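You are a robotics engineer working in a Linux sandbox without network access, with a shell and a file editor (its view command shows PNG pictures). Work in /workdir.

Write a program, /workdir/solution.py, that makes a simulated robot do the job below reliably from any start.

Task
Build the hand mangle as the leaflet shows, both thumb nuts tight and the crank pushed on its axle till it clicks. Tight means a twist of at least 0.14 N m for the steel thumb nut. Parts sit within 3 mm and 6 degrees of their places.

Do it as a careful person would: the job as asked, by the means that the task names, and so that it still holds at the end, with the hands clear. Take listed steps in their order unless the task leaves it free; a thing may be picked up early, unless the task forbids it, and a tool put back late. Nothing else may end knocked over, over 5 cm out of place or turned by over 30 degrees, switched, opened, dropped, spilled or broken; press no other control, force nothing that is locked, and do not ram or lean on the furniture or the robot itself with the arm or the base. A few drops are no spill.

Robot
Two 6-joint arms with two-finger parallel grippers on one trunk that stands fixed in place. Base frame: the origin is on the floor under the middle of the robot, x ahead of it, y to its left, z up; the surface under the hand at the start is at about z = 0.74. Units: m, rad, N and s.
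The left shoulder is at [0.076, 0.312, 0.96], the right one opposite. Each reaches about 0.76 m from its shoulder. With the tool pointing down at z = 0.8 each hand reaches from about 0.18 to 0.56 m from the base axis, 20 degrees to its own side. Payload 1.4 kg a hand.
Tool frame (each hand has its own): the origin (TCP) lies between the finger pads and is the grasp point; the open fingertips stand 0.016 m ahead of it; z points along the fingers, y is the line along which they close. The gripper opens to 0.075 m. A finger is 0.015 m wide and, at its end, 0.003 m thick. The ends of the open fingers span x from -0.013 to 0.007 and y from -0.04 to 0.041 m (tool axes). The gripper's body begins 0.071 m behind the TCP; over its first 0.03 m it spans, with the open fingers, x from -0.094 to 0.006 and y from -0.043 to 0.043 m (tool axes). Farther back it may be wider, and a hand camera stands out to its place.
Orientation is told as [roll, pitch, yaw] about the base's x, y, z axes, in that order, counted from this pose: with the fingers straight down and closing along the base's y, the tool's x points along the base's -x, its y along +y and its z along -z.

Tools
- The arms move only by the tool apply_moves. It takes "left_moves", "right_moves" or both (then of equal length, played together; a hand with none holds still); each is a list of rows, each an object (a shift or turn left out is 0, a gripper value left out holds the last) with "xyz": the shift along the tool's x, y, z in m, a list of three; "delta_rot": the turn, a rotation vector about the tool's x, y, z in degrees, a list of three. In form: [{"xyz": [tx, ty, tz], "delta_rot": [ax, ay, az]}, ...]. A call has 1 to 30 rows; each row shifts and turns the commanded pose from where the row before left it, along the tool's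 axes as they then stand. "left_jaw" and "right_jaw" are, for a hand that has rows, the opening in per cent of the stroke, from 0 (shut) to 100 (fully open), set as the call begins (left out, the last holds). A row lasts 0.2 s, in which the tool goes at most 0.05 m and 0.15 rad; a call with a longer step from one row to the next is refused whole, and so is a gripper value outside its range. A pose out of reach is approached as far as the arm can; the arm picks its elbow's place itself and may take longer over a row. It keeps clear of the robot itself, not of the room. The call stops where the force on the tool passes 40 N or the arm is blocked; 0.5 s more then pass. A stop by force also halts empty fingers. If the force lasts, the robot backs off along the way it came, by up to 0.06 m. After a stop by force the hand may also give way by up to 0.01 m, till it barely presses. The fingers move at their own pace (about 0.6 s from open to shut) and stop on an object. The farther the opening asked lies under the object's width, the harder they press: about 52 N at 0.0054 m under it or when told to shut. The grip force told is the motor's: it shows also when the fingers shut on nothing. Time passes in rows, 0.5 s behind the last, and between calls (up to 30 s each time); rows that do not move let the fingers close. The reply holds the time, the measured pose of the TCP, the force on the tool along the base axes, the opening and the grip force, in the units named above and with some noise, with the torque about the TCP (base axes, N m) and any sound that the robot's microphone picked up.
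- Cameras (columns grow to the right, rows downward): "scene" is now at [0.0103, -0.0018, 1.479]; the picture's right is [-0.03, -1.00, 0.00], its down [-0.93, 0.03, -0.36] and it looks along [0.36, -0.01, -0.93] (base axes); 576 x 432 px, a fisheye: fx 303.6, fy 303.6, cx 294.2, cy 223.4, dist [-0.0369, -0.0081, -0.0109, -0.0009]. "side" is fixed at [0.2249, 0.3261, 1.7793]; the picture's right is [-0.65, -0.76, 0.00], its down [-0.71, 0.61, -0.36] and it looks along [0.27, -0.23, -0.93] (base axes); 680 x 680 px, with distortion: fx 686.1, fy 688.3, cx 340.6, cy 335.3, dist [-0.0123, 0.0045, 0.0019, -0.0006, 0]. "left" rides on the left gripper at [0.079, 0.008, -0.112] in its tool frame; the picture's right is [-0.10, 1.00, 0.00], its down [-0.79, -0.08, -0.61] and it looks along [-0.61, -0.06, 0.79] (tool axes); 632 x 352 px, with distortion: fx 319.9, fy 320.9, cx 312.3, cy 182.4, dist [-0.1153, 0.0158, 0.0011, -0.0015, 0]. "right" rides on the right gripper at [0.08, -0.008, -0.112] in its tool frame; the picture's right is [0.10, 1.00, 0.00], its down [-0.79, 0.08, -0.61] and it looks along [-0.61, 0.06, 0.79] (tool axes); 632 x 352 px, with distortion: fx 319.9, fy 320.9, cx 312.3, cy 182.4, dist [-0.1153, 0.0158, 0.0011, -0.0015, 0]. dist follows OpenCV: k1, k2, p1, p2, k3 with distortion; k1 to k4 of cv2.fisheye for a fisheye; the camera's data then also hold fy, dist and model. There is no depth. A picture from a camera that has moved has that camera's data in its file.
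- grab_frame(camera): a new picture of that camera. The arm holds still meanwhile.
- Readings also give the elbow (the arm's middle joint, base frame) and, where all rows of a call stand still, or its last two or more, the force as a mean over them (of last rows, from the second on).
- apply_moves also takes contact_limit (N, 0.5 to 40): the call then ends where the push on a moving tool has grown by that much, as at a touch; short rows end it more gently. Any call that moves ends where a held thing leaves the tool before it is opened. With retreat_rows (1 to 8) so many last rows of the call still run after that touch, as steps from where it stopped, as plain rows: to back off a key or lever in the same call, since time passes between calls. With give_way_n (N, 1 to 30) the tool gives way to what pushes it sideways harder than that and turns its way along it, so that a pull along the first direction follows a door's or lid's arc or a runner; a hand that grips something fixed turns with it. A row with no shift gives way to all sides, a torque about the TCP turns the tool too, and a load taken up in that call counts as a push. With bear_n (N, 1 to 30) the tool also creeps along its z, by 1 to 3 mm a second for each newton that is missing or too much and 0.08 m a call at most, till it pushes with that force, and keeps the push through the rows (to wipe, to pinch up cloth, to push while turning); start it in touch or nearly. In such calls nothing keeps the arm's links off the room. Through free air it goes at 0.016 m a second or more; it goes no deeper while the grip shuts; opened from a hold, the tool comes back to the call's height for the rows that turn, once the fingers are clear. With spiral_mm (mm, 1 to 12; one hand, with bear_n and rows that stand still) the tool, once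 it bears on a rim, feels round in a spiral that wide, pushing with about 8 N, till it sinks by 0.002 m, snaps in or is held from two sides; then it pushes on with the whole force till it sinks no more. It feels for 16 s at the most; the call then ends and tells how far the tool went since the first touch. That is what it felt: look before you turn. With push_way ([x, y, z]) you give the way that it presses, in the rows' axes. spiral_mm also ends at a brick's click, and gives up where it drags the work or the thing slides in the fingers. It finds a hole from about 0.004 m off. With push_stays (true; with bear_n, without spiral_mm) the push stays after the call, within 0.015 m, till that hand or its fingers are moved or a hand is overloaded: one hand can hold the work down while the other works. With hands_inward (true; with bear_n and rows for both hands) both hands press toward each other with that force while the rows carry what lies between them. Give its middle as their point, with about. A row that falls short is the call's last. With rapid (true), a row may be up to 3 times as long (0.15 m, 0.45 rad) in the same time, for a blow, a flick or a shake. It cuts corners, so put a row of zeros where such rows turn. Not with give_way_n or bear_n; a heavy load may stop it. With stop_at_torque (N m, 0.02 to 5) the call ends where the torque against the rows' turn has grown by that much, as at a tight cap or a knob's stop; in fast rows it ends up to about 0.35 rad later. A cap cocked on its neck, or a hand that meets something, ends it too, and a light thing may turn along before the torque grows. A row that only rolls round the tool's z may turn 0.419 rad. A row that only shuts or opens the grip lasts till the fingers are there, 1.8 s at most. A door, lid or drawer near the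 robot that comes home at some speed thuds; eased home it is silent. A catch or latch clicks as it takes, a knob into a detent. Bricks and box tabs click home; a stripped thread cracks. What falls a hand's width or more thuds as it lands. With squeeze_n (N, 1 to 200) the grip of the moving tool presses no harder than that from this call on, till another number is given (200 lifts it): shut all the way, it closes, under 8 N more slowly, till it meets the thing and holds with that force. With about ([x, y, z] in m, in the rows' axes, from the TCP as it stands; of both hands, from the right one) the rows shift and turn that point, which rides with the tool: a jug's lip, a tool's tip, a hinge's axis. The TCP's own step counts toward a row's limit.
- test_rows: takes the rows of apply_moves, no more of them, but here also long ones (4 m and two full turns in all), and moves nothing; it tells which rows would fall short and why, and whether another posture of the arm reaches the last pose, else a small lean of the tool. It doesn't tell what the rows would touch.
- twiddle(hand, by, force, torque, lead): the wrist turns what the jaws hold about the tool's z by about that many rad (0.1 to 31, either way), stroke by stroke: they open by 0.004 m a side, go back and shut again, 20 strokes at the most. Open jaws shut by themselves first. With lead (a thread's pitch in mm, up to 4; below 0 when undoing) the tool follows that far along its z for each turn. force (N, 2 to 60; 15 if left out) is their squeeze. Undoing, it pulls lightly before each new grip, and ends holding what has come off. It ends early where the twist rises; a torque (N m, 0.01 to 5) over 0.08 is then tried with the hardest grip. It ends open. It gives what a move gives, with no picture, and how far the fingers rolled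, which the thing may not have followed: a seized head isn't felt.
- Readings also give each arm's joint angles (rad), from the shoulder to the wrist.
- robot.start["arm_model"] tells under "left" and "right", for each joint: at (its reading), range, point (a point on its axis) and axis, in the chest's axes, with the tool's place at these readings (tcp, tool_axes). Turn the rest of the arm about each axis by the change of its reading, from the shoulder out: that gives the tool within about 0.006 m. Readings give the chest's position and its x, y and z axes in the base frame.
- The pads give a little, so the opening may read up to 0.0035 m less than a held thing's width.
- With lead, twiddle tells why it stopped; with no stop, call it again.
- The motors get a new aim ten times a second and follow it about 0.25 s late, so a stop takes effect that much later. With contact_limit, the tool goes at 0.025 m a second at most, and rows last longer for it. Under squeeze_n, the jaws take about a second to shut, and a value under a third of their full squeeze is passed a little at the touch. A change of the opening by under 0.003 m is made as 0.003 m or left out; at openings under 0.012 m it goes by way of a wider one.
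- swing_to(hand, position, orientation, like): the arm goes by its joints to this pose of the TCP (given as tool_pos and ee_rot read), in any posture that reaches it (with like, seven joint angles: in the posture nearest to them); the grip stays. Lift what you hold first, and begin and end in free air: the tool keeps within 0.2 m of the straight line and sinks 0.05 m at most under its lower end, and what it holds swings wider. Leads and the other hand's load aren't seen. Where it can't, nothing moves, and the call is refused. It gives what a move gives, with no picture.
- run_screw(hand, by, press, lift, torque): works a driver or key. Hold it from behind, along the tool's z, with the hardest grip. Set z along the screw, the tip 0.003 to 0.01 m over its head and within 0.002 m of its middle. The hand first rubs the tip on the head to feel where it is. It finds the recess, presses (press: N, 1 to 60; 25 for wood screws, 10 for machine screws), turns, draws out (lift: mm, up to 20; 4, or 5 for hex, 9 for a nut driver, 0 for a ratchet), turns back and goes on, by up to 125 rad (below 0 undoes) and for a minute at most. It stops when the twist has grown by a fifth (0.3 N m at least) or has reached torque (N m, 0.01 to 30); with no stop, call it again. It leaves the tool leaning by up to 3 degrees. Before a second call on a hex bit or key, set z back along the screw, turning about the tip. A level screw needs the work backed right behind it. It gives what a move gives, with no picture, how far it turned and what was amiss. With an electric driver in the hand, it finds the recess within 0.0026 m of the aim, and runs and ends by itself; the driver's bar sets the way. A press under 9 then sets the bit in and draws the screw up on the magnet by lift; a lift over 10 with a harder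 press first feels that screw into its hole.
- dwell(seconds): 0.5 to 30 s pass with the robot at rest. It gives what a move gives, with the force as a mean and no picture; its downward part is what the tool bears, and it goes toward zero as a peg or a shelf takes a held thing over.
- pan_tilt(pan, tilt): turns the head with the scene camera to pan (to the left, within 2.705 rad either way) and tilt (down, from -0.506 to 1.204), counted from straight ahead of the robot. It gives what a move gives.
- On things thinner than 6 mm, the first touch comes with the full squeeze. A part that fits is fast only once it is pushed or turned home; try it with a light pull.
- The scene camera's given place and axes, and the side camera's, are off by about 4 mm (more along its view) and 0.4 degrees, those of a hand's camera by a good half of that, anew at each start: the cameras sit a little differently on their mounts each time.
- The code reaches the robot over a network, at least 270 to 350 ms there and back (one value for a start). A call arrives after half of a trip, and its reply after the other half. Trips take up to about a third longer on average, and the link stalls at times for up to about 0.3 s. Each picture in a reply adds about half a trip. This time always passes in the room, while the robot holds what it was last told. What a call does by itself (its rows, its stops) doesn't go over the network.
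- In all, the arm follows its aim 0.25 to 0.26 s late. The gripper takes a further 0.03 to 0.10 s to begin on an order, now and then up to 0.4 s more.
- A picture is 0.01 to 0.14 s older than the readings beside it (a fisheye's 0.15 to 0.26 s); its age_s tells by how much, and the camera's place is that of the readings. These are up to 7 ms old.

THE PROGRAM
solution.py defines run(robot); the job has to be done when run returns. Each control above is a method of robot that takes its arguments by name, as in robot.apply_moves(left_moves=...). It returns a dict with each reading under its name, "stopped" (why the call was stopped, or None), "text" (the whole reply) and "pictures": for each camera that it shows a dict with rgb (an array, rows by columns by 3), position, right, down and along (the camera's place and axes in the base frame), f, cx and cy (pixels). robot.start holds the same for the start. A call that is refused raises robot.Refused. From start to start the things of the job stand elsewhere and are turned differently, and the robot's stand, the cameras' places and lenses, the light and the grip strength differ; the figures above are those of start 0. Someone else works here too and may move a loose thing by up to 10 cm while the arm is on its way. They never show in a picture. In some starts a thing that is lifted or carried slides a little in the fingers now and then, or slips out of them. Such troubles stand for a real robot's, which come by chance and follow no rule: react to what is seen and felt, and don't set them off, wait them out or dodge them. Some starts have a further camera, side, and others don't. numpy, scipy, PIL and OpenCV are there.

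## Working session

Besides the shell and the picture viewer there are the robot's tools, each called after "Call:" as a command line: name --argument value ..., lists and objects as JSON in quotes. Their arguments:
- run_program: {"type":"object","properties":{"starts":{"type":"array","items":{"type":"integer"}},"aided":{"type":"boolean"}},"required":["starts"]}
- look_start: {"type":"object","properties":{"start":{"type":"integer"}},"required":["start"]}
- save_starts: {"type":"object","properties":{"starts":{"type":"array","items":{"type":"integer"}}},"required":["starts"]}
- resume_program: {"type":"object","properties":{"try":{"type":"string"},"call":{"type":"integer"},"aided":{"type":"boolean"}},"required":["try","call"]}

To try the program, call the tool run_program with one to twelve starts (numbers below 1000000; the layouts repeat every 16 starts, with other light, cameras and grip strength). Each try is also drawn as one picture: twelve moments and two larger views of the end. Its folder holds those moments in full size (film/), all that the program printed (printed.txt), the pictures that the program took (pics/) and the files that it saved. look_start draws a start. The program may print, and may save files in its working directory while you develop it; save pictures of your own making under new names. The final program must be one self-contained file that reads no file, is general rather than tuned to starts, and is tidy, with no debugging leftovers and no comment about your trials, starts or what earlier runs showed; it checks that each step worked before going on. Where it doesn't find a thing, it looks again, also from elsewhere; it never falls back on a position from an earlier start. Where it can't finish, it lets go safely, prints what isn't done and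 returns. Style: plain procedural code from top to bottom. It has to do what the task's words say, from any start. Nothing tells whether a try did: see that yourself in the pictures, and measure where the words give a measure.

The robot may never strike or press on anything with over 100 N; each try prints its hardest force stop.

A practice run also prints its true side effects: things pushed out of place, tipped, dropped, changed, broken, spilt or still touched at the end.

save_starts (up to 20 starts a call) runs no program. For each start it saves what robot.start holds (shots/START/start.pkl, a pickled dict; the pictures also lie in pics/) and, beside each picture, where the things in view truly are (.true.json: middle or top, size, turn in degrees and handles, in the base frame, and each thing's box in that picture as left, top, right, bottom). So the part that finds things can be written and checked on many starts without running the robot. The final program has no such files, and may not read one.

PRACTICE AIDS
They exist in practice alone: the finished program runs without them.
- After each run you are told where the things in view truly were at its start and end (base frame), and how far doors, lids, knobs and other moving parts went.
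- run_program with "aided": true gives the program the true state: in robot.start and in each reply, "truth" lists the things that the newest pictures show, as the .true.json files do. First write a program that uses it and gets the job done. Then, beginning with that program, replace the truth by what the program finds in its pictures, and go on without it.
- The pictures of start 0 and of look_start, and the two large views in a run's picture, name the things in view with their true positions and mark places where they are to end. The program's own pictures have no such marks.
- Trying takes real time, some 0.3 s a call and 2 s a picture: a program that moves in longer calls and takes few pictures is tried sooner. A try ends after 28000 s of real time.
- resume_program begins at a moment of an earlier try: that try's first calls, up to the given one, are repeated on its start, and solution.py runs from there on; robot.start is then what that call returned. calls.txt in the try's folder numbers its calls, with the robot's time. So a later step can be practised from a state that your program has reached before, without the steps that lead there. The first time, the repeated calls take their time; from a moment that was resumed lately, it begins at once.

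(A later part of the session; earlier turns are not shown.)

```bash
cd /workdir && cat src/f_planning.py src/g_start.py src/h_handling.py
```

```text
# ---------------------------------------------------------------- where the parts go, and how to hold them

def pair(kind, z, x=0, flip=0):
    return [(kind, at(x, STUD_Y, z)), (kind, at(-x, -STUD_Y, z) @ turn(EZ, flip))]


# The leaflet's steps, in their order.
SEATS = [('pan', at(z=BASE_TOP)), *pair('frame', BASE_TOP, flip=np.pi), *pair('lower_bearing', 44),
         ('lower_roller', at(z=64.5)), ('upper_roller', at(z=98.5)), *pair('upper_bearing', 100.4), *pair('buffer', 119),
         ('bar', at(z=135)), *pair('nut', 149, STUD_X), ('apron', at(SOCKET_X, 0, BASE_TOP)), ('crank', at(0, -117, 98.5))]
# How far before its seat a part first meets its guides, and how far before it the fingers may let go (mm).
ENTRY = dict(pan=6, frame=136, lower_bearing=72, lower_roller=57.5, upper_roller=23.5, upper_bearing=15.6, buffer=9,
             bar=23, nut=9, apron=14, crank=21)
LET_GO = dict(lower_bearing=(0, 10, 22, 36), upper_bearing=(0, 4, 7), crank=(8,))
SYMMETRY = dict(dict.fromkeys(('pan', 'lower_bearing', 'upper_bearing', 'bar', 'apron'), turns(EZ, 2)),
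                frame=turns(EZ, 1), crank=turns(EZ, 1), nut=turns(EZ, 24), upper_roller=turns(EY, 36),
                lower_roller=products(turns(EZ, 2), turns(EY, 36)),
                buffer=products(turns(EZ, 24), about(8 * MM * EZ, turns(EX, 2))))
# A pinch: its point, the line that the fingers close along, the width there, and how much less it is liked.
BEARING_PINCHES = ([((x, 0, z), EY, 26, (z - 9) / 30 + abs(x) / 40) for x in (-5, 0, 5) for z in (9, 12, 15, 18)] +
                   [((0, y, z), EX, 26, .2 + (z - 9) / 30) for y in (-10, 10) for z in (9, 12, 15)])
ROLLER_PINCHES = [((0, y, 0), EX, 34, abs(y) / 120) for y in range(-60, 61, 20)]
PINCHES = dict(
    pan=[((0, y, z), EX, 55.6, abs(y) / 200 + z / 100) for y in range(-60, 61, 20) for z in (12, 16)] +
        [((0, y, 15), EY, 1.6, .8) for y in (-80, 80)] +
        [((x, y, 15), EX, 1.6, .15 + abs(y) / 100) for x in (-27, 27) for y in range(-60, 61, 20)],
    frame=[((0, 0, z), EX, 56, .1) for z in (60, 80)] + [((x, 0, z), EY, 15.6, 0) for x in (-18, 18) for z in (55, 70, 82)],
    lower_bearing=BEARING_PINCHES, upper_bearing=BEARING_PINCHES, lower_roller=ROLLER_PINCHES, upper_roller=ROLLER_PINCHES,
    buffer=[((0, 0, z), EY, 20.2, (z - 8) / 20) for z in (8, 10, 12)] + [((0, 0, 8), EZ, 16, .2)],
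    bar=[((0, y, z), EX, 54, abs(y) / 150) for y in range(-60, 61, 20) for z in (7, 10)],
    nut=[((0, 0, z), EY, 24, (z - 11) / 30) for z in (11, 13)] + [((0, 0, 8.5), EZ, 17, .3)],
    apron=[((0, y, 51.6), turn(EY, a * DEG)[:3, 0], 39.6, abs(y) / 200 + abs(a) / 100)
           for y in range(-60, 61, 20) for a in (-28, -20, -12, 0, 12, 20, 28)] + [((0, y, 25), EX, 12, .3) for y in (-42, 42)],
    crank=[((0, -15, z), EY, 6.7, .1) for z in (-25, -35)] + [((0, -10.5, 0), EY, 21, .3)] +
          [((0, y, -60), EZ, 24, .1) for y in (-32, -45)] + [((0, -10, 0), EX, 24, 0), ((0, -15, -35), EX, 23.2, 0)],
    base=[((STUD_X * s, STUD_Y * s, z), turn(EZ, a * DEG)[:3, 1], 6, z / 300) for s in BOTH for z in (45, 60) for a in (-30, -15, 0, 15, 30)] +
         [((x + 12.4 * s, 195, 9), EY, 48, 0) for x in FRAME_JIGS for s in BOTH] +
         [((x, APRON_JIG, 9), EY, 26.8, 0) for x in (-25, 0)])
PINCH_AT, OPEN_WIDER, RELEASE_WIDER = 10 * MM, 14 * MM, 7 * MM
grasp_lists = {}


def grasps(kind):
    """The tool poses in a shape's frame at which the fingers fit round it, with widths and dislikes."""
    if kind not in grasp_lists:
        rows = []
        for point, axis, width, dislike in PINCHES[kind]:
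            ways = products(bend(EY, axis), turns(EY, 36), turns(EZ, 2))
            G = at(*point) @ ways @ shift(-PINCH_AT * EZ)
            fits = np.min([clearance(G @ shift(-back * EZ), hand_balls(min(width * MM + OPEN_WIDER, .075)),
                                     [(SHAPES[kind], at())], .005) for back in (0, .015)], axis=0) > .002
            fits &= clearance(G, finger_balls(width * MM + .002), [(SHAPES[kind], at())], .005) > -.0005
            rows += [(g, width * MM, dislike) for g in G[fits]]
        grasp_lists[kind] = [np.array(column) for column in zip(*rows)]
    return grasp_lists[kind]


def way_in(kind):
    return EY if kind == 'crank' else -EZ


def seat_poses(kind, seat):
    return seat @ (turns(EY, 24) if kind == 'crank' else SYMMETRY[kind])


def ease(hand, T, openings, posed, later=None):
    """Rates runs of tool poses T[run, step]: 1 for ample reach and room, below 0 where it can't be done.
    With later, the board is thought of as moved by that pose."""
    room = joints(hand, T if later is None else later @ T, False)[1].min(1)
    score = np.minimum(room - .03, 0) - 1
    for step in range(T.shape[1]):
        live = (room > .03) & (score > 0 if step else True)
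        for opening in np.unique(openings[live, step]):
            i = np.flatnonzero(live & (openings[:, step] == opening))
            gap = clearance(T[i, step], BODY_BALLS, posed, .01) / .01
            gap[gap > 0] = np.minimum(gap[gap > 0], clearance(T[i[gap > 0], step], finger_balls(opening), posed, .004) / .004)
            score[i] = np.minimum(score[i], gap) if step else np.minimum(gap, (room[i] - .03) / .12)
    return score


def pick_ease(hand, T, width, posed, later=None):
    """Rates taking hold at the tool poses T: coming in along the fingers, and lifting."""
    runs = np.stack([T, T @ at(z=-25), at(z=25) @ T], 1)
    return ease(hand, runs, np.minimum(width[:, None] + [OPEN_WIDER, OPEN_WIDER, 0], .075), posed, later)


def seat_ease(hand, kind, T, width, posed, later=None):
    """Rates the tool poses T at a part's seat, and tells how far before the seat to let go."""
    scores, drops, way = [], np.array(LET_GO.get(kind, [0])) * MM, way_in(kind)
    for drop in drops:
        end, entry = shift(-way * drop) @ T, shift(-way * (ENTRY[kind] + 14) * MM) @ T
        runs = np.stack([end, end @ at(z=-25), shift(-way * (ENTRY[kind] * MM + drop) / 2) @ T, entry], 1)
        score = ease(hand, runs, width[:, None] + [RELEASE_WIDER, RELEASE_WIDER, 0, 0], posed, later)
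        scores.append(np.where(score > 0, score * (1 - drop / .05), score))
    return np.max(scores, axis=0), drops[np.argmax(scores, axis=0)]


def surroundings(but, later=None, built=0):
    """The obstacles but one thing; with built, as they will be when so many steps are done."""
    back = at() if later is None else inv(later)
    posed = [(ROOM, back @ table()), (TRUNK, back @ stand()), (SHAPES['board'], at())]
    done = [kind for kind, seat in SEATS[:built]]
    posed += [(shape_of(name), own_pose(name)) for name, thing in things.items() if name != but and not thing['hand']
              and (KINDS[name] not in done or KINDS[name] == KINDS.get(but) and not thing['seated'])]
    return posed + [(SHAPES[kind], seat) for kind, seat in SEATS[:built]]


def pick_table(hand, name, later=None):
    """For each grasp: its rating where the thing lies now, and the best of its like tool poses."""
    G, width, dislike = grasps(KINDS[name])
    T = (own_pose(name) @ SYMMETRY[KINDS[name]])[None] @ G[:, None]
    score = np.full(T.shape[:2], -1.)
    down = T[..., 2, 2] < -.2
    score[down] = pick_ease(hand, T[down], np.broadcast_to(width[:, None], down.shape)[down], surroundings(name, later), later)
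    best = (score - .2 * strain(hand, T, later)).argmax(1)
    return score[np.arange(len(G)), best], T[np.arange(len(G)), best]


def strain(hand, T, later=None):
    """How far the wrist is from its middle, and the tool from pointing down."""
    q = joints(hand, T if later is None else later @ T, False)[0]
    return .15 * q[..., 5] ** 2 + .3 * (q[..., 4] - np.pi / 2) ** 2 + 1 + T[..., 2, 2]


def seat_table(hand, name, step, later=None):
    """For each grasp: its rating at the step's seat, the best of its like tool poses, and the gap to let go at."""
    kind, seat = SEATS[step]
    G, width, dislike = grasps(kind)
    T = seat_poses(kind, seat)[None] @ G[:, None]
    score, drop = np.full(T.shape[:2], -1.), np.zeros(T.shape[:2])
    down = T[..., 2, 2] < (-.999 if kind == 'nut' else -.2)
    score[down], drop[down] = seat_ease(hand, kind, T[down], np.broadcast_to(width[:, None], down.shape)[down],
                                        surroundings(name, later, step), later)
    best = np.arange(len(G)), (score - .2 * strain(hand, T, later)).argmax(1)
    return score[best], T[best], drop[best]


def together(*scores):
    low = np.min(scores, axis=0)
    return np.where(low > 0, np.sqrt(np.abs(low)) + .3 * np.mean(scores, axis=0), low - 5)


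def direct_plan(name, step, later=None):
    """The best way to take a thing from where it lies straight to the step's seat."""
    G, width, dislike = grasps(KINDS[name])
    plans = []
    for hand in SIDE:
        taking, take = pick_table(hand, name, later)
        setting, goal, drop = seat_table(hand, name, step, later)
        score = together(taking, setting) - .5 * dislike - .1 * strain(hand, goal, later) - .05 * strain(hand, take, later)
        j = score.argmax()
        plans.append(dict(score=score[j], hand=hand, take=inv(own_pose(name)) @ take[j], width=width[j],
                          goal=goal[j], grasp=G[j], drop=drop[j]))
    return max(plans, key=lambda plan: plan['score'])


def grounded(kind, T):
    return shift(-move(T, SHAPES[kind]['V'])[..., 2].min(-1)[..., None] * EZ) @ T


def rests(kind):
    """The poses in which a shape stands firmly on a flat top, the usual one first."""
    T = grounded(kind, np.array([turn(EY, np.pi / 2)] * (kind == 'crank') + [*turns(EY, 4), *turn(EX, [np.pi / 2, -np.pi / 2])]))
    P = move(T, SKIN[kind])
    aside = np.where(P[..., 2:] < .0016, (P - P.mean(1, keepdims=True)) @ turns(EZ, 12)[:, :3, 0].T, -1).max(1).min(1)
    return T[(aside > .14 * P[..., 2].mean(1)) | (np.arange(len(T)) == 0)]


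def flat_ease(T, width):
    """Rates tool poses by the hand's room over a flat top at height 0."""
    def room(B):
        return (T[..., 2, :3] @ B[:, :3].T + T[..., 2, 3:] - B[:, 3]).min(-1)
    fingers = room(finger_balls(0)) - np.abs(T[..., 2, 1]) * (width + OPEN_WIDER) / 2
    return np.minimum(np.minimum(room(BODY_BALLS) / .01, fingers / .004), 1)


def reach_ease(hand, T, later=None):
    room = joints(hand, T if later is None else later @ T, False)[1]
    return np.minimum((room - .06) / .15, 1)


def free_places(name, rest):
    """Poses on the board in which a thing would lie well clear of the others."""
    kind = KINDS[name]
    centred = shift(-move(rest, SHAPES[kind]['mid']) * [1, 1, 0])
    T = products(shift(grid(np.arange(-200, 61, 32), np.arange(-330, 320, 32), [0]) * MM), turns(EZ, 12), centred)
    points = move(rest, SKIN[kind][::len(SKIN[kind]) // 50 + 1])
    P = move(T, points) / MM
    T = T[((P[..., 0] > BOARD_X[0] + 20) & (P[..., 0] < BOARD_X[1] - 5) & (P[..., 1] > BOARD_Y[0] + 10) & (P[..., 1] < BOARD_Y[1] - 10)).all(1)]
    others = [(dict(SHAPES['board'], pieces=SHAPES['board']['pieces'][1:]), at())] + surroundings(name)[3:]
    gap = clearance(T, balls(points, 0), others, .025)
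    return T[gap > .01], gap[gap > .01] / .025


def staging_plan(name, step, later=None):
    """The best way to lay a thing down anew so that it can go to its seat from there, or be set upright."""
    kind = KINDS[name]
    G, width, dislike = grasps(kind)
    tilts = np.array([0, -10, 10, -20, 20] if SHAPES[kind]['radius'] < .03 else [0]) * DEG
    R = rests(kind)
    # put_down[rest, tilt, grasp]: the tool's pose as the thing, tilted about the line of the pinch, touches the top
    put_down = grounded(kind, R[:, None, None] @ G @ turn(EY, tilts)[:, None] @ inv(G)) @ G
    putting = np.minimum(flat_ease(put_down, width), np.where(np.abs(put_down[..., 2, 1]) < .6, 1 - np.abs(tilts)[:, None] * 1.8, -1))
    lying = flat_ease(R[:, None] @ G, width)
    taking, take = zip(*(pick_table(hand, name) for hand in SIDE))
    setting = np.array([seat_table(hand, name, step, later)[0] for hand in SIDE])
    direct = np.minimum(lying[:, None], setting).max((1, 2)) > 0
    hands, plans = list(SIDE), []
    for r, rest in enumerate(R):
        onward = together(*np.broadcast_arrays(lying[r], setting if direct[r] else [putting[direct].max((0, 1), initial=-1)] * 2))
        now = together(*np.broadcast_arrays(np.array(taking), putting[r].max(0))) - .5 * dislike
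        if now.max() < -1 or onward.max() < -1:
            continue
        places, roomy = free_places(name, rest)
        ranked = []
        for liking, poses, moved in ((now, put_down[r, putting[r].argmax(0), np.arange(len(G))], None), (onward - .5 * dislike, rest @ G, later)):
            options = [(h, j) for h in range(2) for j in peaks(liking[h], np.c_[G[:, :3, 1:3].reshape(-1, 6), G[:, :3, 3] * 10], .2, 7) if liking[h, j] > -1]
            T = np.array([places @ poses[j] for h, j in options])
            score = np.array([liking[h, j] + 1.5 * reach_ease(hands[h], t, moved) - .1 * strain(hands[h], t, moved) for (h, j), t in zip(options, T)])
            ranked.append((np.array(options)[score.argmax(0)], T[score.argmax(0), np.arange(len(places))], score.max(0)))
        (first, goal, a), (second, again, b) = ranked
        far = np.linalg.norm(places[:, :3, 3] - middle(name), axis=1)
        total = a + .7 * b + .5 * roomy - .6 * far + 1.5 * direct[r] - .3 * (r > 0)
        for i in peaks(total, places[:, :2, [0, 3]].reshape(-1, 4) * [.05, 1, .05, 1], .02, 25):
            (h, j), (k, m) = first[i], second[i]
            here = pick_ease(hands[h], at(z=1) @ goal[i][None], width[[j]], surroundings(name))[0]
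            next_time = pick_ease(hands[k], again[i][None], width[[m]], surroundings(name, later), later)[0]
            plans.append(dict(score=total[i] + together(here) + .2 * together(next_time), possible=here > 0, hand=hands[h],
                              take=inv(own_pose(name)) @ take[h][j], width=width[j], goal=goal[i], grasp=G[j], rest=places[i] @ rest))
    return max((plan for plan in plans if plan['possible']), key=lambda plan: plan['score'], default=None)


def handle_plan(hand, later):
    """The best hold on the base or a jig for one hand to move the board by later."""
    G, width, dislike = grasps('base')
    own = np.flatnonzero((G[:, 1, 3] * SIDE[hand] > 0) & (G[:, 2, 2] < -.2))
    G, width = G[own], width[own]
    runs, openings = np.stack([G, G @ at(z=-25)], 1), np.tile(width[:, None] + OPEN_WIDER, 2)
    scores = [ease(hand, runs, openings, surroundings(None, moved), moved) for moved in (None, later)]
    j = (together(*scores) - dislike[own] - .1 * strain(hand, G)).argmax()
    return dict(score=together(*scores)[j], hand=hand, take=G[j], width=width[j])


# ---------------------------------------------------------------- finding the kit

JIG_PLACES = dict(
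    frame_1=at(FRAME_JIGS[0], 195) @ turn(EZ, np.pi / 2), frame_2=at(FRAME_JIGS[1], 195) @ turn(EZ, np.pi / 2),
    lower_roller=at(-65, ROLLER_JIGS[0], 17) @ turn(EZ, -np.pi / 2), upper_roller=at(-65, ROLLER_JIGS[1], 17) @ turn(EZ, -np.pi / 2),
    bar=at(*BAR_JIG, 8))


def find_board(robot):
    """Finds the board with the head camera."""
    for tilt in (1.1, .95, 1.2):
        note(robot.pan_tilt(pan=0, tilt=tilt))
        note(robot.dwell(seconds=.5))
        pic = take_picture(robot, 'scene')
        forget('head', spread(4, 8))
        forget('stand', np.array([60, 80, 4, .1, .1, 100]) * 1e-3)
        put('base', at(), spread(.01, .01))
        for name, T in JIG_PLACES.items():
            put(name, T, spread(1, 15) * ON_FLAT)
        if digest(pic, 20000)['match'] > .35:
            return True
    return False



SURVEY = np.array([(-60, 140, 0), (-90, 280, 0), (-215, 280, 0), (-215, 130, 0), (-215, -10, 0), (-70, -130, 0),
                   (-215, -160, 0), (-215, -330, 0), (-80, -370, 0), (30, -290, 0)]) * MM


def survey(robot):
    """Looks over the whole board, left hand first."""
    for target in SURVEY:
        view(robot, target, .22 if target[0] < -.1 else .26, ['left' if target[1] > -.05 else 'right'])


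def find(robot, name):
    """Looks round until a thing is found, beginning where it was last."""
    last = world.get((name, 'last'))
    targets = np.vstack([SURVEY, move(table(), SURVEY[2:] - [.04, 0, 0]), move(table(), [[-.1, .43, 0], [-.1, -.47, 0], [.15, -.4, 0]])])
    if last is not None:
        targets = np.vstack([[last] * 2, targets[np.argsort(np.linalg.norm(targets - last, axis=1))]])
    for count, target in enumerate([*targets, *targets]):
        askew = .6 * (-1) ** (count + count // len(targets))
        vote = discover(name, album)
        if .05 < vote < .7:
            place = middle(name)
            del things[name]
            view(robot, place, .19 + SHAPES[KINDS[name]]['radius'] / 2, askew=askew)
            vote = discover(name, album)
        if vote > (.35 if count < len(targets) else .2):
            return True
        things.pop(name, None)
        view(robot, target, .24, askew=askew)
    return False


def find_missing(robot):
    """Finds all things whose place is not known, the large ones first. Returns those that it could not find."""
    return [name for name in sorted(KINDS, key=lambda name: -shape_of(name)['radius']) if name not in things and not find(robot, name)]


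# ---------------------------------------------------------------- taking hold and letting go

SQUEEZE = dict(buffer=15)


def come_to(robot, hand, name, plan):
    """Brings the open fingers round a thing. Tells whether the thing was there as planned."""
    planned, opening = own_pose(name), min(plan['width'] + OPEN_WIDER, .075)
    travel(robot, hand, joints(hand, planned @ plan['take'] @ at(z=-50))[0], **jaw(hand, opening))
    T = planned @ plan['take'] @ at(z=-28)
    glide(robot, hand, run_up(hand, T, T[:3, 2], .012))
    pic = look(robot, hand)
    if name not in things:
        return False
    change = np.linalg.norm(move(own_pose(name), shape_of(name)['V']) - move(planned, shape_of(name)['V']), axis=1).max()
    if change > .006:
        return False
    T = own_pose(name) @ plan['take']
    arrive(robot, hand, T, T[:3, 2], .02, .0015, PINCH_AT * EZ)
    return True


def pick(robot, name, plan):
    """Grips a thing and lifts it. Tells whether it is held."""
    hand = plan['hand']
    if not come_to(robot, hand, name, plan):
        return False
    lying = own_pose(name)
    set_jaws(robot, hand, 0, 6, squeeze_n=SQUEEZE.get(KINDS[name], 200))
    album.clear()
    if not -.005 < arms[hand]['opening'] - plan['width'] < .002:
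        let_go(robot, hand, plan['width'] + OPEN_WIDER)
        del things[name]
        return False
    # the pads centre the thing and square it up; along them it stays where it was
    off = untwist(inv(tool(hand)) @ lying @ plan['take']) * [1, 0, 1, 0, 1, 0]
    put(name, twist(off) @ inv(plan['take']), np.array([1, .6, 1, 15, 30, 15]) * 1e-3, hand)
    straight(robot, hand, at(z=35) @ tool(hand), .008)
    return True


def let_go(robot, hand, opening):
    """Opens the fingers without a jerk and draws back along them."""
    play(robot, {hand: between([arms[hand]['aim'], relax(hand)], [.5, 1])})
    set_jaws(robot, hand, opening)
    straight(robot, hand, tool(hand) @ at(z=-35), .007)


def check_grip(robot, hand, name):
    """Looks at a held thing, which may have slid in the fingers."""
    loosen(name, spread(.3, 5))
    pic = look(robot, hand)
    if pic['matches'].get(name, (0, 0))[0] < .5:
        retrace(pic, name, np.array([4, .7, 4, 30, 150, 30]) * 1e-3)
        pic = look(robot, hand)
    return pic


def lay_down(robot, name, plan):
    """Sets a held thing down at its planned place on the board."""
    hand, kind = plan['hand'], KINDS[name]
    lying = plan['goal'] @ inv(plan['grasp'])
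    travel(robot, hand, joints(hand, at(z=35) @ lying @ inv(own_pose(name)))[0])
    check_grip(robot, hand, name)
    glide(robot, hand, run_up(hand, at(z=-1) @ lying @ inv(own_pose(name)), -EZ, .02), False)
    let_go(robot, hand, plan['width'] + OPEN_WIDER)
    album.clear()
    put(name, plan['rest'], spread(2, 60) * ON_FLAT)
    pic = look(robot, hand)


# ---------------------------------------------------------------- moving the board

def drag_board(robot, goal):
    """Moves the board with both hands until the robot stands at goal on it. Tells whether it got there."""
    later = stand() @ inv(goal)
    plans = {hand: handle_plan(hand, later) for hand in SIDE}
    for hand, plan in plans.items():
        come_to(robot, hand, 'base', plan)
        set_jaws(robot, hand, 0, 3, squeeze_n=200)
        arms[hand]['busy'] = True
    return plans
```

```bash
cd /workdir && cat dev/harness.py dev/x_first.py dev/logs.py dev/draw.py dev/fake.py; cat mk; ls runs
```

```text
# ================= dev harness (never in the final program)
import pickle, copy, time as _time, os, json, traceback
np.set_printoptions(precision=1, suppress=True, linewidth=200)
DEV = dict(calls=0, time=0, log=None, truth=None)


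def _state():
    return dict(world=world, things=things, arms=arms)


def record(kind, **data):
    if DEV['log'] is None:
        DEV['log'] = open('log.pkl', 'wb')
    pickle.dump(dict(kind=kind, call=DEV['calls'], time=DEV['time'], **data), DEV['log'])
    DEV['log'].flush()


class Spy:
    def __init__(self, robot):
        self.robot, self.start, self.Refused = robot, robot.start, robot.Refused
        record('start', reply=robot.start)

    def __getattr__(self, name):
        def call(**k):
            r = getattr(self.robot, name)(**k)
            DEV['calls'] += 1
            DEV['time'] = r.get('time', DEV['time'])
            DEV['truth'] = r.get('truth', DEV['truth'])
            if name == 'grab_frame':
                record('picture', reply=r, state=_state(), camera=k['camera'])
            else:
                record('move', name=name, reply=r, aims={h: a['aim'] for h, a in arms.items()},
                       options={a: b for a, b in k.items() if not a.endswith('_moves')},
                       rows={a: b for a, b in k.items() if a.endswith('_moves')})
            if r.get('stopped'):
                say('STOPPED', name, r['stopped'])
            return r
        return call


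def say(*a):
    print(f"[{DEV['calls']} {DEV['time']:.0f}s]", *a, file=open("say.txt", "a"))


def rescue(robot, later):
    kinds = [k for k, x in SEATS]
    for name in sorted(loose(), key=lambda n: -shape_of(n)['radius']):
        for attempt in range(4):
            find_missing(robot)
            T, m = own_pose(name), middle(name)
            safe = move(T, shape_of(name)['V'])[:, 2].min() > -.002 and T[2, 2] ** 2 > .98 or name in JIG_PLACES or name == 'crank'
            safe &= BOARD_X[0] + 8 < m[0] * 1e3 < BOARD_X[1] - 12 and BOARD_Y[0] + 8 < m[1] * 1e3
            if safe and max(pick_table(h, name, later)[0].max() for h in SIDE) > .4:
                break
            plan = staging_plan(name, kinds.index(KINDS[name]) + (kinds.count(KINDS[name]) > 1 and m[1] < 0), later)
            say('stage', name, m * 1e3, T[2, 2], plan and (plan['hand'], round(plan['score'], 1), plan['rest'][:3, 3] * 1e3))
            if plan is None:
                break
            ok = pick(robot, name, plan)
            say('picked', ok, arms[plan['hand']]['opening'], plan['width'])
            if ok:
                lay_down(robot, name, plan)
                say('laid', name in things and middle(name) * 1e3)


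def run(robot):
    robot = Spy(robot)
    begin(robot.start)
    play(robot, {h: between([arms[h]['q'], raised(arms[h]['q'], .1), park_pose(h)], np.r_[.5, np.linspace(1, 2, 14), 2, 2]) for h in SIDE})
    say(find_board(robot), untwist(inv(stand())) * 1e3)
    survey(robot)
    say('missing', find_missing(robot))
    say({n: (middle(n) * 1e3).round().tolist() for n in loose()})
    work = inv(at(440, 28, 751) @ turn(EZ, -6 * DEG))
    rescue(robot, stand() @ inv(work))
    record('mark', state=_state())
    plans = drag_board(robot, work)
    say('gripped', [(a['opening'], plans[h]['width']) for h, a in arms.items()])
    rest = {h: arms[h]['aim'].copy() for h in SIDE}
    for f in ([0, 0, -8], [0, 0, 4], [0, 6, 0], [0, -6, 0], [-4, 0, 0], [4, 0, 0]):
        play(robot, {h: between([arms[h]['aim'], rest[h] + pressing(h, np.array(f) * [1, SIDE[h], 1])], [.3, .6, 1, 1, 1, 1]) for h in SIDE})
    for f in (4, 7, 10, 13):
        play(robot, {h: between([arms[h]['aim'], rest[h] + pressing(h, -f * EX)], [.3, .6, 1, 1, 1, 1]) for h in SIDE})
        say('pull', f, [(tool(h)[:3, 3] * 1e3) for h in SIDE])
    record('end', state=_state())
import pickle,glob,numpy as np,copy
import sol
def read(run,start):
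    out=[]
    with open(glob.glob(f'/workdir/runs/{int(run):03d}_start{start}*/log.pkl')[0],'rb') as f:
        while True:
            try: out.append(pickle.load(f))
            except (EOFError,pickle.UnpicklingError): return out
def restore(state):
    for k,v in copy.deepcopy(state).items():
        d=getattr(sol,k);d.clear();d.update(v)
class Tape:
    """hands recorded pictures to take_picture"""
    def __init__(s,rec=None): s.rec=rec
    def grab_frame(s,camera): return s.rec['reply']
    def pan_tilt(s,**k): return s.last
    def dwell(s,**k): return s.last
def replay(L):
    """re-runs the belief over a survey log; yields each hand picture before it is digested"""
    sol.begin(L[0]['reply']);tape=Tape()
    for rec in L[1:]:
        if rec['kind']=='move':
            sol.note(rec['reply']);tape.last=rec['reply']
            for h,a in rec['aims'].items(): sol.arms[h]['aim']=a
        elif rec['kind']=='picture':
            tape.rec=rec
            if rec['camera']=='scene': sol.find_board(tape)
            else: yield sol.take_picture(tape,rec['camera'])
NAMES={'drip pan':'pan','side frame':'frame','lower bearing':'lower_bearing','upper bearing':'upper_bearing','rubber buffer':'buffer','lower roller':'lower_roller','upper roller':'upper_roller','pressure bar':'bar','feed apron':'apron','steel thumb nut':'nut','mangle crank':'crank'}
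def layout(s):
    """true middles on the board at the start: (kind, middle, yaw, tilt), and the board origin"""
    import json
    out=[]
    for f in glob.glob(f'/workdir/shots/{s%16}/pics/*.true.json'):
        for t in json.load(open(f))['things']:
            if t['name'] in NAMES and not any(o['centre']==t['centre'] for o in out): out.append(t)
    o=np.array([t['centre'] for t in out if t['name']=='pressure bar'][0])+[.19,.01,-.015]
    return [(NAMES[t['name']],np.array(t['centre'])-o,t['yaw'],t['tilt']) for t in out],o
import cv2, numpy as np
import sol
def overlay(pic, z=2, names=None, extra=None, box=None):
    a=cv2.resize(pic['rgb'][...,::-1],None,fx=z,fy=z,interpolation=cv2.INTER_CUBIC)
    posed=sol.bodies(pic)
    if extra: posed.update(extra)
    seen=sol.visible_edges(pic,posed,names or [n for n in posed if n!='palm'])
    for n,i in seen.items():
        uv=sol.project(pic,sol.move(posed[n][1],posed[n][0]['edges'][i,:3]))
        col=(0,255,255) if extra and n in extra else (255,255,0)
        for u,v in ((uv+.5)*z-.5).round().astype(int): a[v:v+1+(z>2),u:u+1+(z>2)]=col
    if box is not None: a=a[max(0,int(box[1]*z)):int(box[3]*z),max(0,int(box[0]*z)):int(box[2]*z)]
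    return np.ascontiguousarray(a[::-1,::-1] if pic['hand'] else a)
def sheet(ims,n,out='/workdir/v/a.png'):
    h=max(i.shape[0] for i in ims);w=max(i.shape[1] for i in ims)
    ims=[cv2.copyMakeBorder(i,0,h-i.shape[0],0,w-i.shape[1],cv2.BORDER_CONSTANT) for i in ims]
    while len(ims)%n: ims.append(np.zeros_like(ims[0]))
    cv2.imwrite(out,np.vstack([np.hstack(ims[i:i+n]) for i in range(0,len(ims),n)]))
def label(a,t):
    cv2.putText(a,t,(3,13),cv2.FONT_HERSHEY_SIMPLEX,.45,(0,0,0),3);cv2.putText(a,t,(3,13),cv2.FONT_HERSHEY_SIMPLEX,.45,(255,255,255),1);return a
"""kinematic stand-in for the robot: rows move a commanded pose, no pictures"""
import pickle,numpy as np,sol
from scipy.spatial.transform import Rotation
class Fake:
    class Refused(Exception): pass
    def __init__(s,start):
        s.start=pickle.load(open(f'/workdir/shots/{start}/start.pkl','rb'));s.T={h:sol.read_tool(s.start,h) for h in sol.SIDE};s.o={h:.075 for h in sol.SIDE};s.t=0
    def reply(s):
        r=dict(stopped=None,time=s.t)
        for h,T in s.T.items():
            r[h+'_tool_pos']=T[:3,3];r[h+'_ee_rot']=Rotation.from_matrix((T@sol.DOWN)[:3,:3]).as_euler('xyz');r[h+'_opening']=s.o[h]
        return r
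    def apply_moves(s,**k):
        for h in sol.SIDE:
            for row in k.get(h+'_moves',[]):
                x=np.r_[row['xyz'],np.radians(row['delta_rot'])];assert np.linalg.norm(x[:3])<=.05 and np.linalg.norm(x[3:])<=.15,x
                s.T[h]=s.T[h]@sol.twist(x)
            if h+'_jaw' in k: s.o[h]=k[h+'_jaw']*.00075
        s.t+=.85+.2*max(len(k.get(h+'_moves',[])) for h in sol.SIDE);return s.reply()
    def pan_tilt(s,**k): return s.reply()
    def dwell(s,**k): return s.reply()
    def grab_frame(s,camera): return s.start
#!/bin/bash
# ./mk [dev files...]: solution.py = src/*.py (+ dev files); dev/sol.py = src only, for offline tests
cd /workdir
cat src/*.py > dev/sol.py
cat src/*.py "$@" > solution.py
python3 -m py_compile solution.py && wc -l solution.py
002_start0
003_start0
004_start0
005_start0
005_start3
005_start5
006_start0
006_start3
006_start5
007_start1
007_start10
007_start11
007_start2
007_start3
007_start4
007_start5
007_start6
007_start8
007_start9
008_start0
008_start12
008_start15
008_start7
```

```bash
cd /workdir && cat src/d_seeing.py
```

```text
# ---------------------------------------------------------------- fitting shapes to a picture's edges

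FINGER_NAMES = ('finger_1', 'finger_2')


def project(pic, P):
    """Points in the camera's frame to pixels."""
    z = np.maximum(P[..., 2], 1e-3)
    x, y, d = P[..., 0] / z, P[..., 1] / z, pic['dist']
    r2 = x * x + y * y
    if pic['model'] == 'fisheye':
        r = np.sqrt(r2) + 1e-9
        t = np.arctan(r)
        s = t * np.polyval([d[3], d[2], d[1], d[0], 1], t * t) / r
        u, v = x * s, y * s
    else:
        r2 = np.minimum(r2, 2.5)
        s = 1 + r2 * (d[0] + r2 * (d[1] + r2 * d[4]))
        u, v = x * s + 2 * d[2] * x * y + d[3] * (r2 + 2 * x * x), y * s + d[2] * (r2 + 2 * y * y) + 2 * d[3] * x * y
    return np.stack([pic['f'] * u + pic['cx'], pic['fy'] * v + pic['cy']], -1)


def in_picture(pic, P, border=3):
    uv, size = project(pic, P), np.array(pic['rgb'].shape[1::-1])
    return (P[..., 2] > .02) & ((uv > border) & (uv < size - 1 - border)).all(-1)


def sample(image, uv):
    flat = uv.reshape(-1, 2).astype(np.float32)
    padded = np.vstack([flat, np.zeros((1000 - len(flat) % 1000, 2), np.float32)]).reshape(-1, 1000, 2)
    values = cv2.remap(image, padded, None, cv2.INTER_LINEAR, borderMode=cv2.BORDER_REPLICATE)
    return values.reshape(padded.size // 2, -1)[:len(flat)].reshape(*uv.shape[:-1], *image.shape[2:])


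def camera(pic, X=None):
    X, hand = world['X'] if X is None else X, pic['hand']
    if 'view' in pic:
        return pic['view']
    if hand:
        return tool(hand, X=X) @ arms[hand]['eye'] @ twist(X[..., SLOT[hand, 'eye']])
    return stand(X) @ pic['read'] @ twist(X[..., SLOT['head']])


def bodies(pic, X=None):
    """All that a picture may show: name -> (shape, pose in the camera's frame)."""
    X, hand = world['X'] if X is None else X, pic['hand']
    view = inv(camera(pic, X))
    out = {'board': (SHAPES['board'], view)}
    if hand:
        grip = inv(arms[hand]['eye'] @ twist(X[SLOT[hand, 'eye']]))
        out['palm'] = (PALM, grip)
        out.update({name: (FINGERS[s], grip @ shift(EY * s * pic['opening'] / 2)) for name, s in zip(FINGER_NAMES, BOTH)})
    for name, thing in things.items():
        if thing['hand'] in (None, hand):
            out[name] = (shape_of(name), (grip if thing['hand'] else view) @ own_pose(name, X))
    return out


def hidden(P, posed):
    """Which points (camera's frame) lie behind one of the posed shapes."""
    distance = np.linalg.norm(P, axis=1)
    rays, out = P / distance[:, None], np.zeros(len(P), bool)
    for body, M in posed:
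        for c in body['pieces']:
            mid = move(M, c['mid'])
            near = np.flatnonzero(~out & (mid @ mid - (rays @ mid) ** 2 < c['radius'] ** 2))
            if len(near):
                normals = c['planes'][:, :3] @ M[:3, :3].T
                slope = rays[near] @ normals.T
                t = (normals @ M[:3, 3] - c['planes'][:, 3] - 8e-5) / np.where(np.abs(slope) < 1e-9, 1e-9, slope)
                enter, leave = np.where(slope < 0, t, 0).max(1), np.where(slope >= 0, t, 9).min(1)
                out[near[enter < np.minimum(leave, distance[near])]] = True
    return out


def facing_edges(body, eye):
    """The edge points that face an eye (shape's frame)."""
    E = body['edges']
    ray = unit(eye - E[:, :3])
    a, b = (ray * E[:, 6:9]).sum(1), (ray * E[:, 9:12]).sum(1)
    low, high = np.minimum(a, b), np.maximum(a, b)
    return np.flatnonzero(np.choose(E[:, 13].astype(int), [(high > 0) & ((low < 0) | (low > .08)), low > 0, a > .2, a * b < 0]))


def edge_weight(E, eye):
    """An outline counts for more than an edge between two faces in view."""
    ray = eye - E[:, :3]
    return E[:, 12] * np.where(np.minimum((ray * E[:, 6:9]).sum(1), (ray * E[:, 9:12]).sum(1)) > 0, .5, 1)


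def lit(upward):
    """Glossy steel stands out where it faces up; elsewhere it mirrors what it lies on."""
    return np.clip(.15 + 2 * upward, .15, 1)


def visible_edges(pic, posed, names):
    found = {}
    for name in names:
        body, M = posed[name]
        i = facing_edges(body, inv(M)[:3, 3])
        C = move(M, body['edges'][i, :3])
        inside = in_picture(pic, C)
        found[name] = i[inside], C[inside]
    covered = hidden(np.vstack([C for i, C in found.values()]), posed.values())
    parts = np.split(covered, np.cumsum([len(i) for i, C in found.values()]))
    return {name: i[~part] for (name, (i, C)), part in zip(found.items(), parts) if (~part).sum() > 5}


def edge_geometry(pic, body, M, i):
    """For edge points: pixel, normal in the picture, how a twist of the shape moves them along it, and weight."""
    E = body['edges'][i]
    C = move(M, E[:, :3])
    uv = project(pic, C)
    D = np.stack([project(pic, C + 1e-5 * M[:3, k]) - uv for k in range(3)], 2) / 1e-5
    tangent = np.einsum('nij,nj->ni', D, E[:, 3:6])
    normal = unit(tangent)[:, ::-1] * [1, -1]
    g = np.einsum('ni,nij->nj', normal, D)
    weight = edge_weight(E, inv(M)[:3, 3]) * np.minimum(np.linalg.norm(tangent, axis=1) * E[:, 14] / 3, 1)
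    weight *= lit(unit(E[:, 6:9] + E[:, 9:12]) @ (pic['up'] @ M[:3, :3]) + 2 * (1 - E[:, 15]))
    return uv, normal, np.c_[g, np.cross(E[:, :3], g)], weight


def find_edges(pic, uv, normal, reach):
    """The offset along the normal to the likeliest edge within reach pixels, and how sure it is."""
    s = np.arange(-reach - 1.5, reach + 1.6, .5)
    across = np.array([-1.2, 0, 1.2])[:, None] * (normal[:, ::-1] * [1, -1])[:, None, None]
    line = sample(pic['image'], uv[:, None, None] + s[:, None, None] * normal[:, None, None] + across).mean(2)
    step = np.linalg.norm(line[:, 3:] - line[:, :-3], axis=2)
    contrast = step / np.sqrt((line[:, 3:] + line[:, :-3]).mean(2) / 2 + 20)
    s = (s[3:] + s[:-3]) / 2
    peak = (step[:, 1:-1] >= step[:, :-2]) & (step[:, 1:-1] > step[:, 2:])
    score = peak * np.sqrt(contrast[:, 1:-1]) * np.exp(-(s[1:-1] / reach) ** 2)
    rows, k = np.arange(len(uv)), score.argmax(1) + 1
    sure = np.clip((contrast[rows, k] - .35) / 1.5, 0, 1) * peak.any(1)
    # an edge's true place shows in the light itself, not in the picture's gamma-coded values
    light = (line + 8) ** 2
    step = np.linalg.norm(light[:, 3:] - light[:, :-3], axis=2)
    near = (k[:, None] + [-1, 0, 1]).clip(1, len(s) - 2)
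    k = near[rows, step[rows[:, None], near].argmax(1)]
    a, b, c = step[rows, k - 1], step[rows, k], step[rows, k + 1]
    return s[k] + (.25 * (a - c) / np.minimum(a - 2 * b + c, -1e-6)).clip(-.5, .5), sure


def edge_terms(pic, body, M, i, reach):
    uv, normal, J, weight = edge_geometry(pic, body, M, i)
    return (J, *find_edges(pic, uv, normal, reach), weight)


def edge_evidence(terms, x, reach):
    """Robust normal equations of edge terms at the twist x, and the share of the edges that is matched."""
    J, offset, sure, weight = terms
    miss = offset - J @ x
    w = sure * weight / (1 + (miss * 4 / reach) ** 2) ** 2 / (reach / 2) ** 2
    return J.T @ (J * w[:, None]), J.T @ (w * offset), weight @ ((sure > .12) * np.exp(-(miss / .8) ** 2)) / weight.sum()


def fit_one(pic, body, M, doubt, others):
    """Fits one shape from the guess M, whose twist has the covariance doubt. Returns pose, match and amount."""
    guess, prior = M, np.linalg.inv(doubt)
    for k, reach in enumerate((4, 3, 2, 1.5)):
        if k % 2 == 0:
            seen = visible_edges(pic, {**others, 'it': (body, M)}, ['it'])
        if not seen:
            return M, 0, 0
        terms, x, off = edge_terms(pic, body, M, seen['it'], reach), np.zeros(6), untwist(inv(guess) @ M)
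        for _ in range(3):
            H, b, match = edge_evidence(terms, x, reach)
            x = np.linalg.solve(H + prior, b - prior @ off)
        M = M @ twist(x)
    return M, match, terms[3].sum()


def camera_slopes(pic, X):
    """How the camera's own twist depends on the state: on the board, and on the hand."""
    hand = pic['hand']
    used = np.concatenate([SLOT['stand']] + ([SLOT[hand, term] for term in ARM_TERMS] if hand else [SLOT['head']]))
    on_board, on_hand = np.zeros((2, 6, len(X)))
    on_board[:, used] = untwist(inv(camera(pic, X)) @ camera(pic, X + np.eye(len(X))[used] * 1e-6)).T / 1e-6
    if hand:
        on_hand[:, SLOT[hand, 'eye']] = np.eye(6)
    return on_board, on_hand


def fit_all(pic, X, names, reaches):
    """One iterated update of the filter, begun at X. Returns state, information and (match, amount) per thing."""
    prior = np.linalg.inv(world['P'])
    on_board, on_hand = camera_slopes(pic, X)
    H, matches = prior, {}
    for k, reach in enumerate(reaches):
        posed, blocks = bodies(pic, X), {}
        if k % 2 == 0:
            seen = visible_edges(pic, posed, names)
        for name, i in seen.items():
            body, M = posed[name]
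            carried = name in FINGER_NAMES or name in things and things[name]['hand']
            A = -adjoint(inv(M)) @ (on_hand if carried else on_board)
            if name in things:
                A[:, SLOT[name]] += np.eye(6)
            # no shape is exact, so no picture pins it down better than this
            slack = .3 if name in FINGER_NAMES else .15
            blocks[name] = edge_terms(pic, body, M, i, reach), A, np.diag(spread(slack, slack / body['radius']) ** 2)
        dx = np.zeros(len(X))
        for _ in range(3):
            H, g = prior.copy(), prior @ (world['X'] - X)
            for name, (terms, A, noise) in blocks.items():
                h, b, match = edge_evidence(terms, A @ dx, reach)
                soften = np.linalg.inv(np.eye(6) + h @ noise)
                H += A.T @ soften @ h @ A
                g += A.T @ soften @ b
                matches[name] = match, terms[3].sum()
            dx = np.linalg.solve(H, g)
        X = X + dx
    return X, H, matches


def edge_maps(pic):
    """For eight directions: how near each pixel is to an edge that runs that way."""
    if 'maps' not in pic:
        smooth = cv2.GaussianBlur(pic['image'], (0, 0), .8)
        gx, gy = cv2.Sobel(smooth, -1, 1, 0) / 5.3, cv2.Sobel(smooth, -1, 0, 1) / 5.3
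        xx, xy, yy = (gx * gx).sum(2), (gx * gy).sum(2), (gy * gy).sum(2)
        strength = np.clip((np.sqrt((xx + yy) / (smooth.mean(2) + 20)) - .3) / 1.2, 0, 1)
        angle = .5 * np.arctan2(2 * xy, xx - yy)
        pic['maps'] = np.stack([strength * np.cos(angle - k * np.pi / 8) ** 8 for k in range(8)]).astype(np.float32)
    return pic['maps']


def widened(pic, size):
    """The edge maps made size pixels lenient, with clutter counting against them and an empty border."""
    if ('wide', size) not in pic:
        wide = np.stack([cv2.GaussianBlur(cv2.dilate(m, np.ones((size, size))), (0, 0), size * .3) for m in edge_maps(pic)])
        pic['wide', size] = np.pad(wide - .7 * wide.mean(0), ((0, 0), (1, 1), (1, 1)))
    return pic['wide', size]


def support(maps, bins, uv, weights=None):
    u, v = np.moveaxis((uv + 1.5).astype(np.int32), -1, 0)
    return np.average(maps[bins, v.clip(0, maps.shape[1] - 1), u.clip(0, maps.shape[2] - 1)], -1, weights)


def direction_bins(normal):
    return np.round(np.arctan2(normal[..., 1], normal[..., 0]) / np.pi * 8).astype(int) % 8


def peaks(score, places, apart, count):
    """The indices of the best scores whose places lie apart."""
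    score, best = score.astype(float), []
    while len(best) < count and score.max() > -np.inf:
        best.append(score.argmax())
        score[(np.abs(places - places[best[-1]]) <= apart).all(1)] = -np.inf
    return best


def likely_views(pic, names, doubt, count):
    """Twists of the camera, drawn from its doubt and bred toward those under which the shapes' edges are found."""
    posed = bodies(pic)
    seen = visible_edges(pic, posed, names)
    if not seen:
        return np.zeros((1, 6))
    rows = []
    for name, i in seen.items():
        body, M = posed[name]
        uv, normal, J, weight = edge_geometry(pic, body, M, i)
        rows.append(np.c_[move(M, body['edges'][i, :3]), J @ adjoint(inv(M)), direction_bins(normal), weight])
    rows = np.vstack(rows)
    rows = rows[np.searchsorted(np.cumsum(rows[:, 10]), np.linspace(0, rows[:, 10].sum(), 252)[1:-1])]
    C, J, bins = rows[:, :3], rows[:, 3:9], rows[:, 9].astype(int)
    rng, firmness = np.random.default_rng(0), np.linalg.inv(doubt)
    trials = rng.normal(size=(count, 6)) @ np.linalg.cholesky(doubt).T * 1.2
    for width in (11, 9, 7, 5, 5, 3):
        maps = widened(pic, width)
        score = np.concatenate([support(maps, bins, project(pic, move(batch, C)))
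                                for batch in np.array_split(inv(twist(trials)), len(trials) // 300 + 1)])
        score -= .002 * (trials @ firmness * trials).sum(1)
        best = trials[peaks(score, trials @ np.linalg.cholesky(J.T @ J / len(J) + 1e-3 * firmness), width / 5, 25)]
        step = np.linalg.cholesky(np.linalg.inv(J.T @ J / len(J) / (width / 4) ** 2 + 2 * firmness))
        trials = np.vstack([best, np.repeat(best, 40, 0) + rng.normal(size=(40 * len(best), 6)) @ step.T])
    return best[:4]


def agreement(matches, names):
    """How well, and on how many edges, the named shapes agree with a picture."""
    rows = [matches[name] for name in names if name in matches]
    amount = sum(n for m, n in rows)
    return sum(m * n for m, n in rows) / (amount + 10), amount


def update(pic, names, guides, search=0):
    """Fits the filter to a picture. With search, it first tries so many views for the shapes named as guides.
    Returns the state, its covariance, the matches and the guides' agreement."""
    starts, reaches, P = [world['X']], (5, 4, 3, 2, 1.5, 1.5), world['P']
    if search:
        A = camera_slopes(pic, world['X'])[guides == FINGER_NAMES]
        doubt = A @ P @ A.T + np.diag(spread(.1, .1) ** 2)
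        starts = world['X'] + likely_views(pic, guides, doubt, search) @ np.linalg.solve(doubt, A @ P)
    X, H, matches = max((fit_all(pic, X, names, reaches) for X in starts), key=lambda fit: agreement(fit[2], guides))
    wrong = [name for name, (match, amount) in matches.items() if match < .25 and name in things and name != 'base']
    if wrong:
        X, H, rest = fit_all(pic, X, [name for name in names if name not in wrong], (2, 1.5))
        matches.update(rest)
    P = np.linalg.inv(H)
    return X, (P + P.T) / 2, matches, agreement(matches, [name for name in guides if name not in wrong])


def take_picture(robot, name):
    pic = dict(robot.grab_frame(camera=name)['pictures'][name], hand=name if name in SIDE else None)
    pic.update(image=pic['rgb'].astype(np.float32), read=read_camera(pic), up=read_camera(pic)[2, :3], matches={})
    if pic['hand']:
        arm = arms[name]
        pic.update(opening=arm['opening'])
        # the arm's unexplained error fades into a new one as the arm moves
        kept, i = np.exp(-np.linalg.norm(arm['q'] - arm['seen_at']) / .6 - .03), SLOT[name, 'drift']
        world['X'][i] *= kept
        world['P'][i] *= kept
        world['P'][:, i] *= kept
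        loosen((name, 'drift'), np.array(ARM_TERMS['drift'][1]) * 1e-3 * np.sqrt(1 - kept ** 2))
        arm['seen_at'] = arm['q']
    loosen('stand', np.array([.1, .1, 0, 0, 0, .3]) * 1e-3)
    for thing in things.keys() - {'base'}:
        loosen(thing, spread(.1, 1))
    return pic


def digest(pic, search=0):
    """Learns from a picture, searching more widely if it does not show what was expected."""
    hand = pic['hand']
    if hand and not arms[hand]['sighted']:
        X, P, matches, (match, amount) = update(pic, FINGER_NAMES, FINGER_NAMES, 1500)
        if match > .5:
            world.update(X=X, P=P)
            arms[hand]['sighted'] = True
    names = ['board'] + [name for name in bodies(pic) if name in things]
    guides = ['board'] + [name for name in names[1:] if not things[name]['hand']]
    A = camera_slopes(pic, world['X'])[0]
    unsure = np.diag(A @ world['P'] @ A.T)[3:].max() > .008 ** 2
    X, P, matches, (match, amount) = update(pic, names, guides, search or 4000 * unsure)
    if match < .5 and amount > 80 and hand:
        calm = world['P'].copy()
        loosen('stand', np.array([12, 12, 0, 0, 0, 25]) * 1e-3)
        loosen((hand, 'zero'), spread(8, 15))
        wider = update(pic, names, guides, 4000)
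        if wider[3][0] > match + .1:
            X, P, matches, (match, amount) = wider
        world['P'] = calm
    pic.update(matches=matches, match=match, sound=match > .35 or amount <= 80)
    if pic['sound']:
        world.update(X=X, P=P)
    pic['view'] = camera(pic)
    return pic
```

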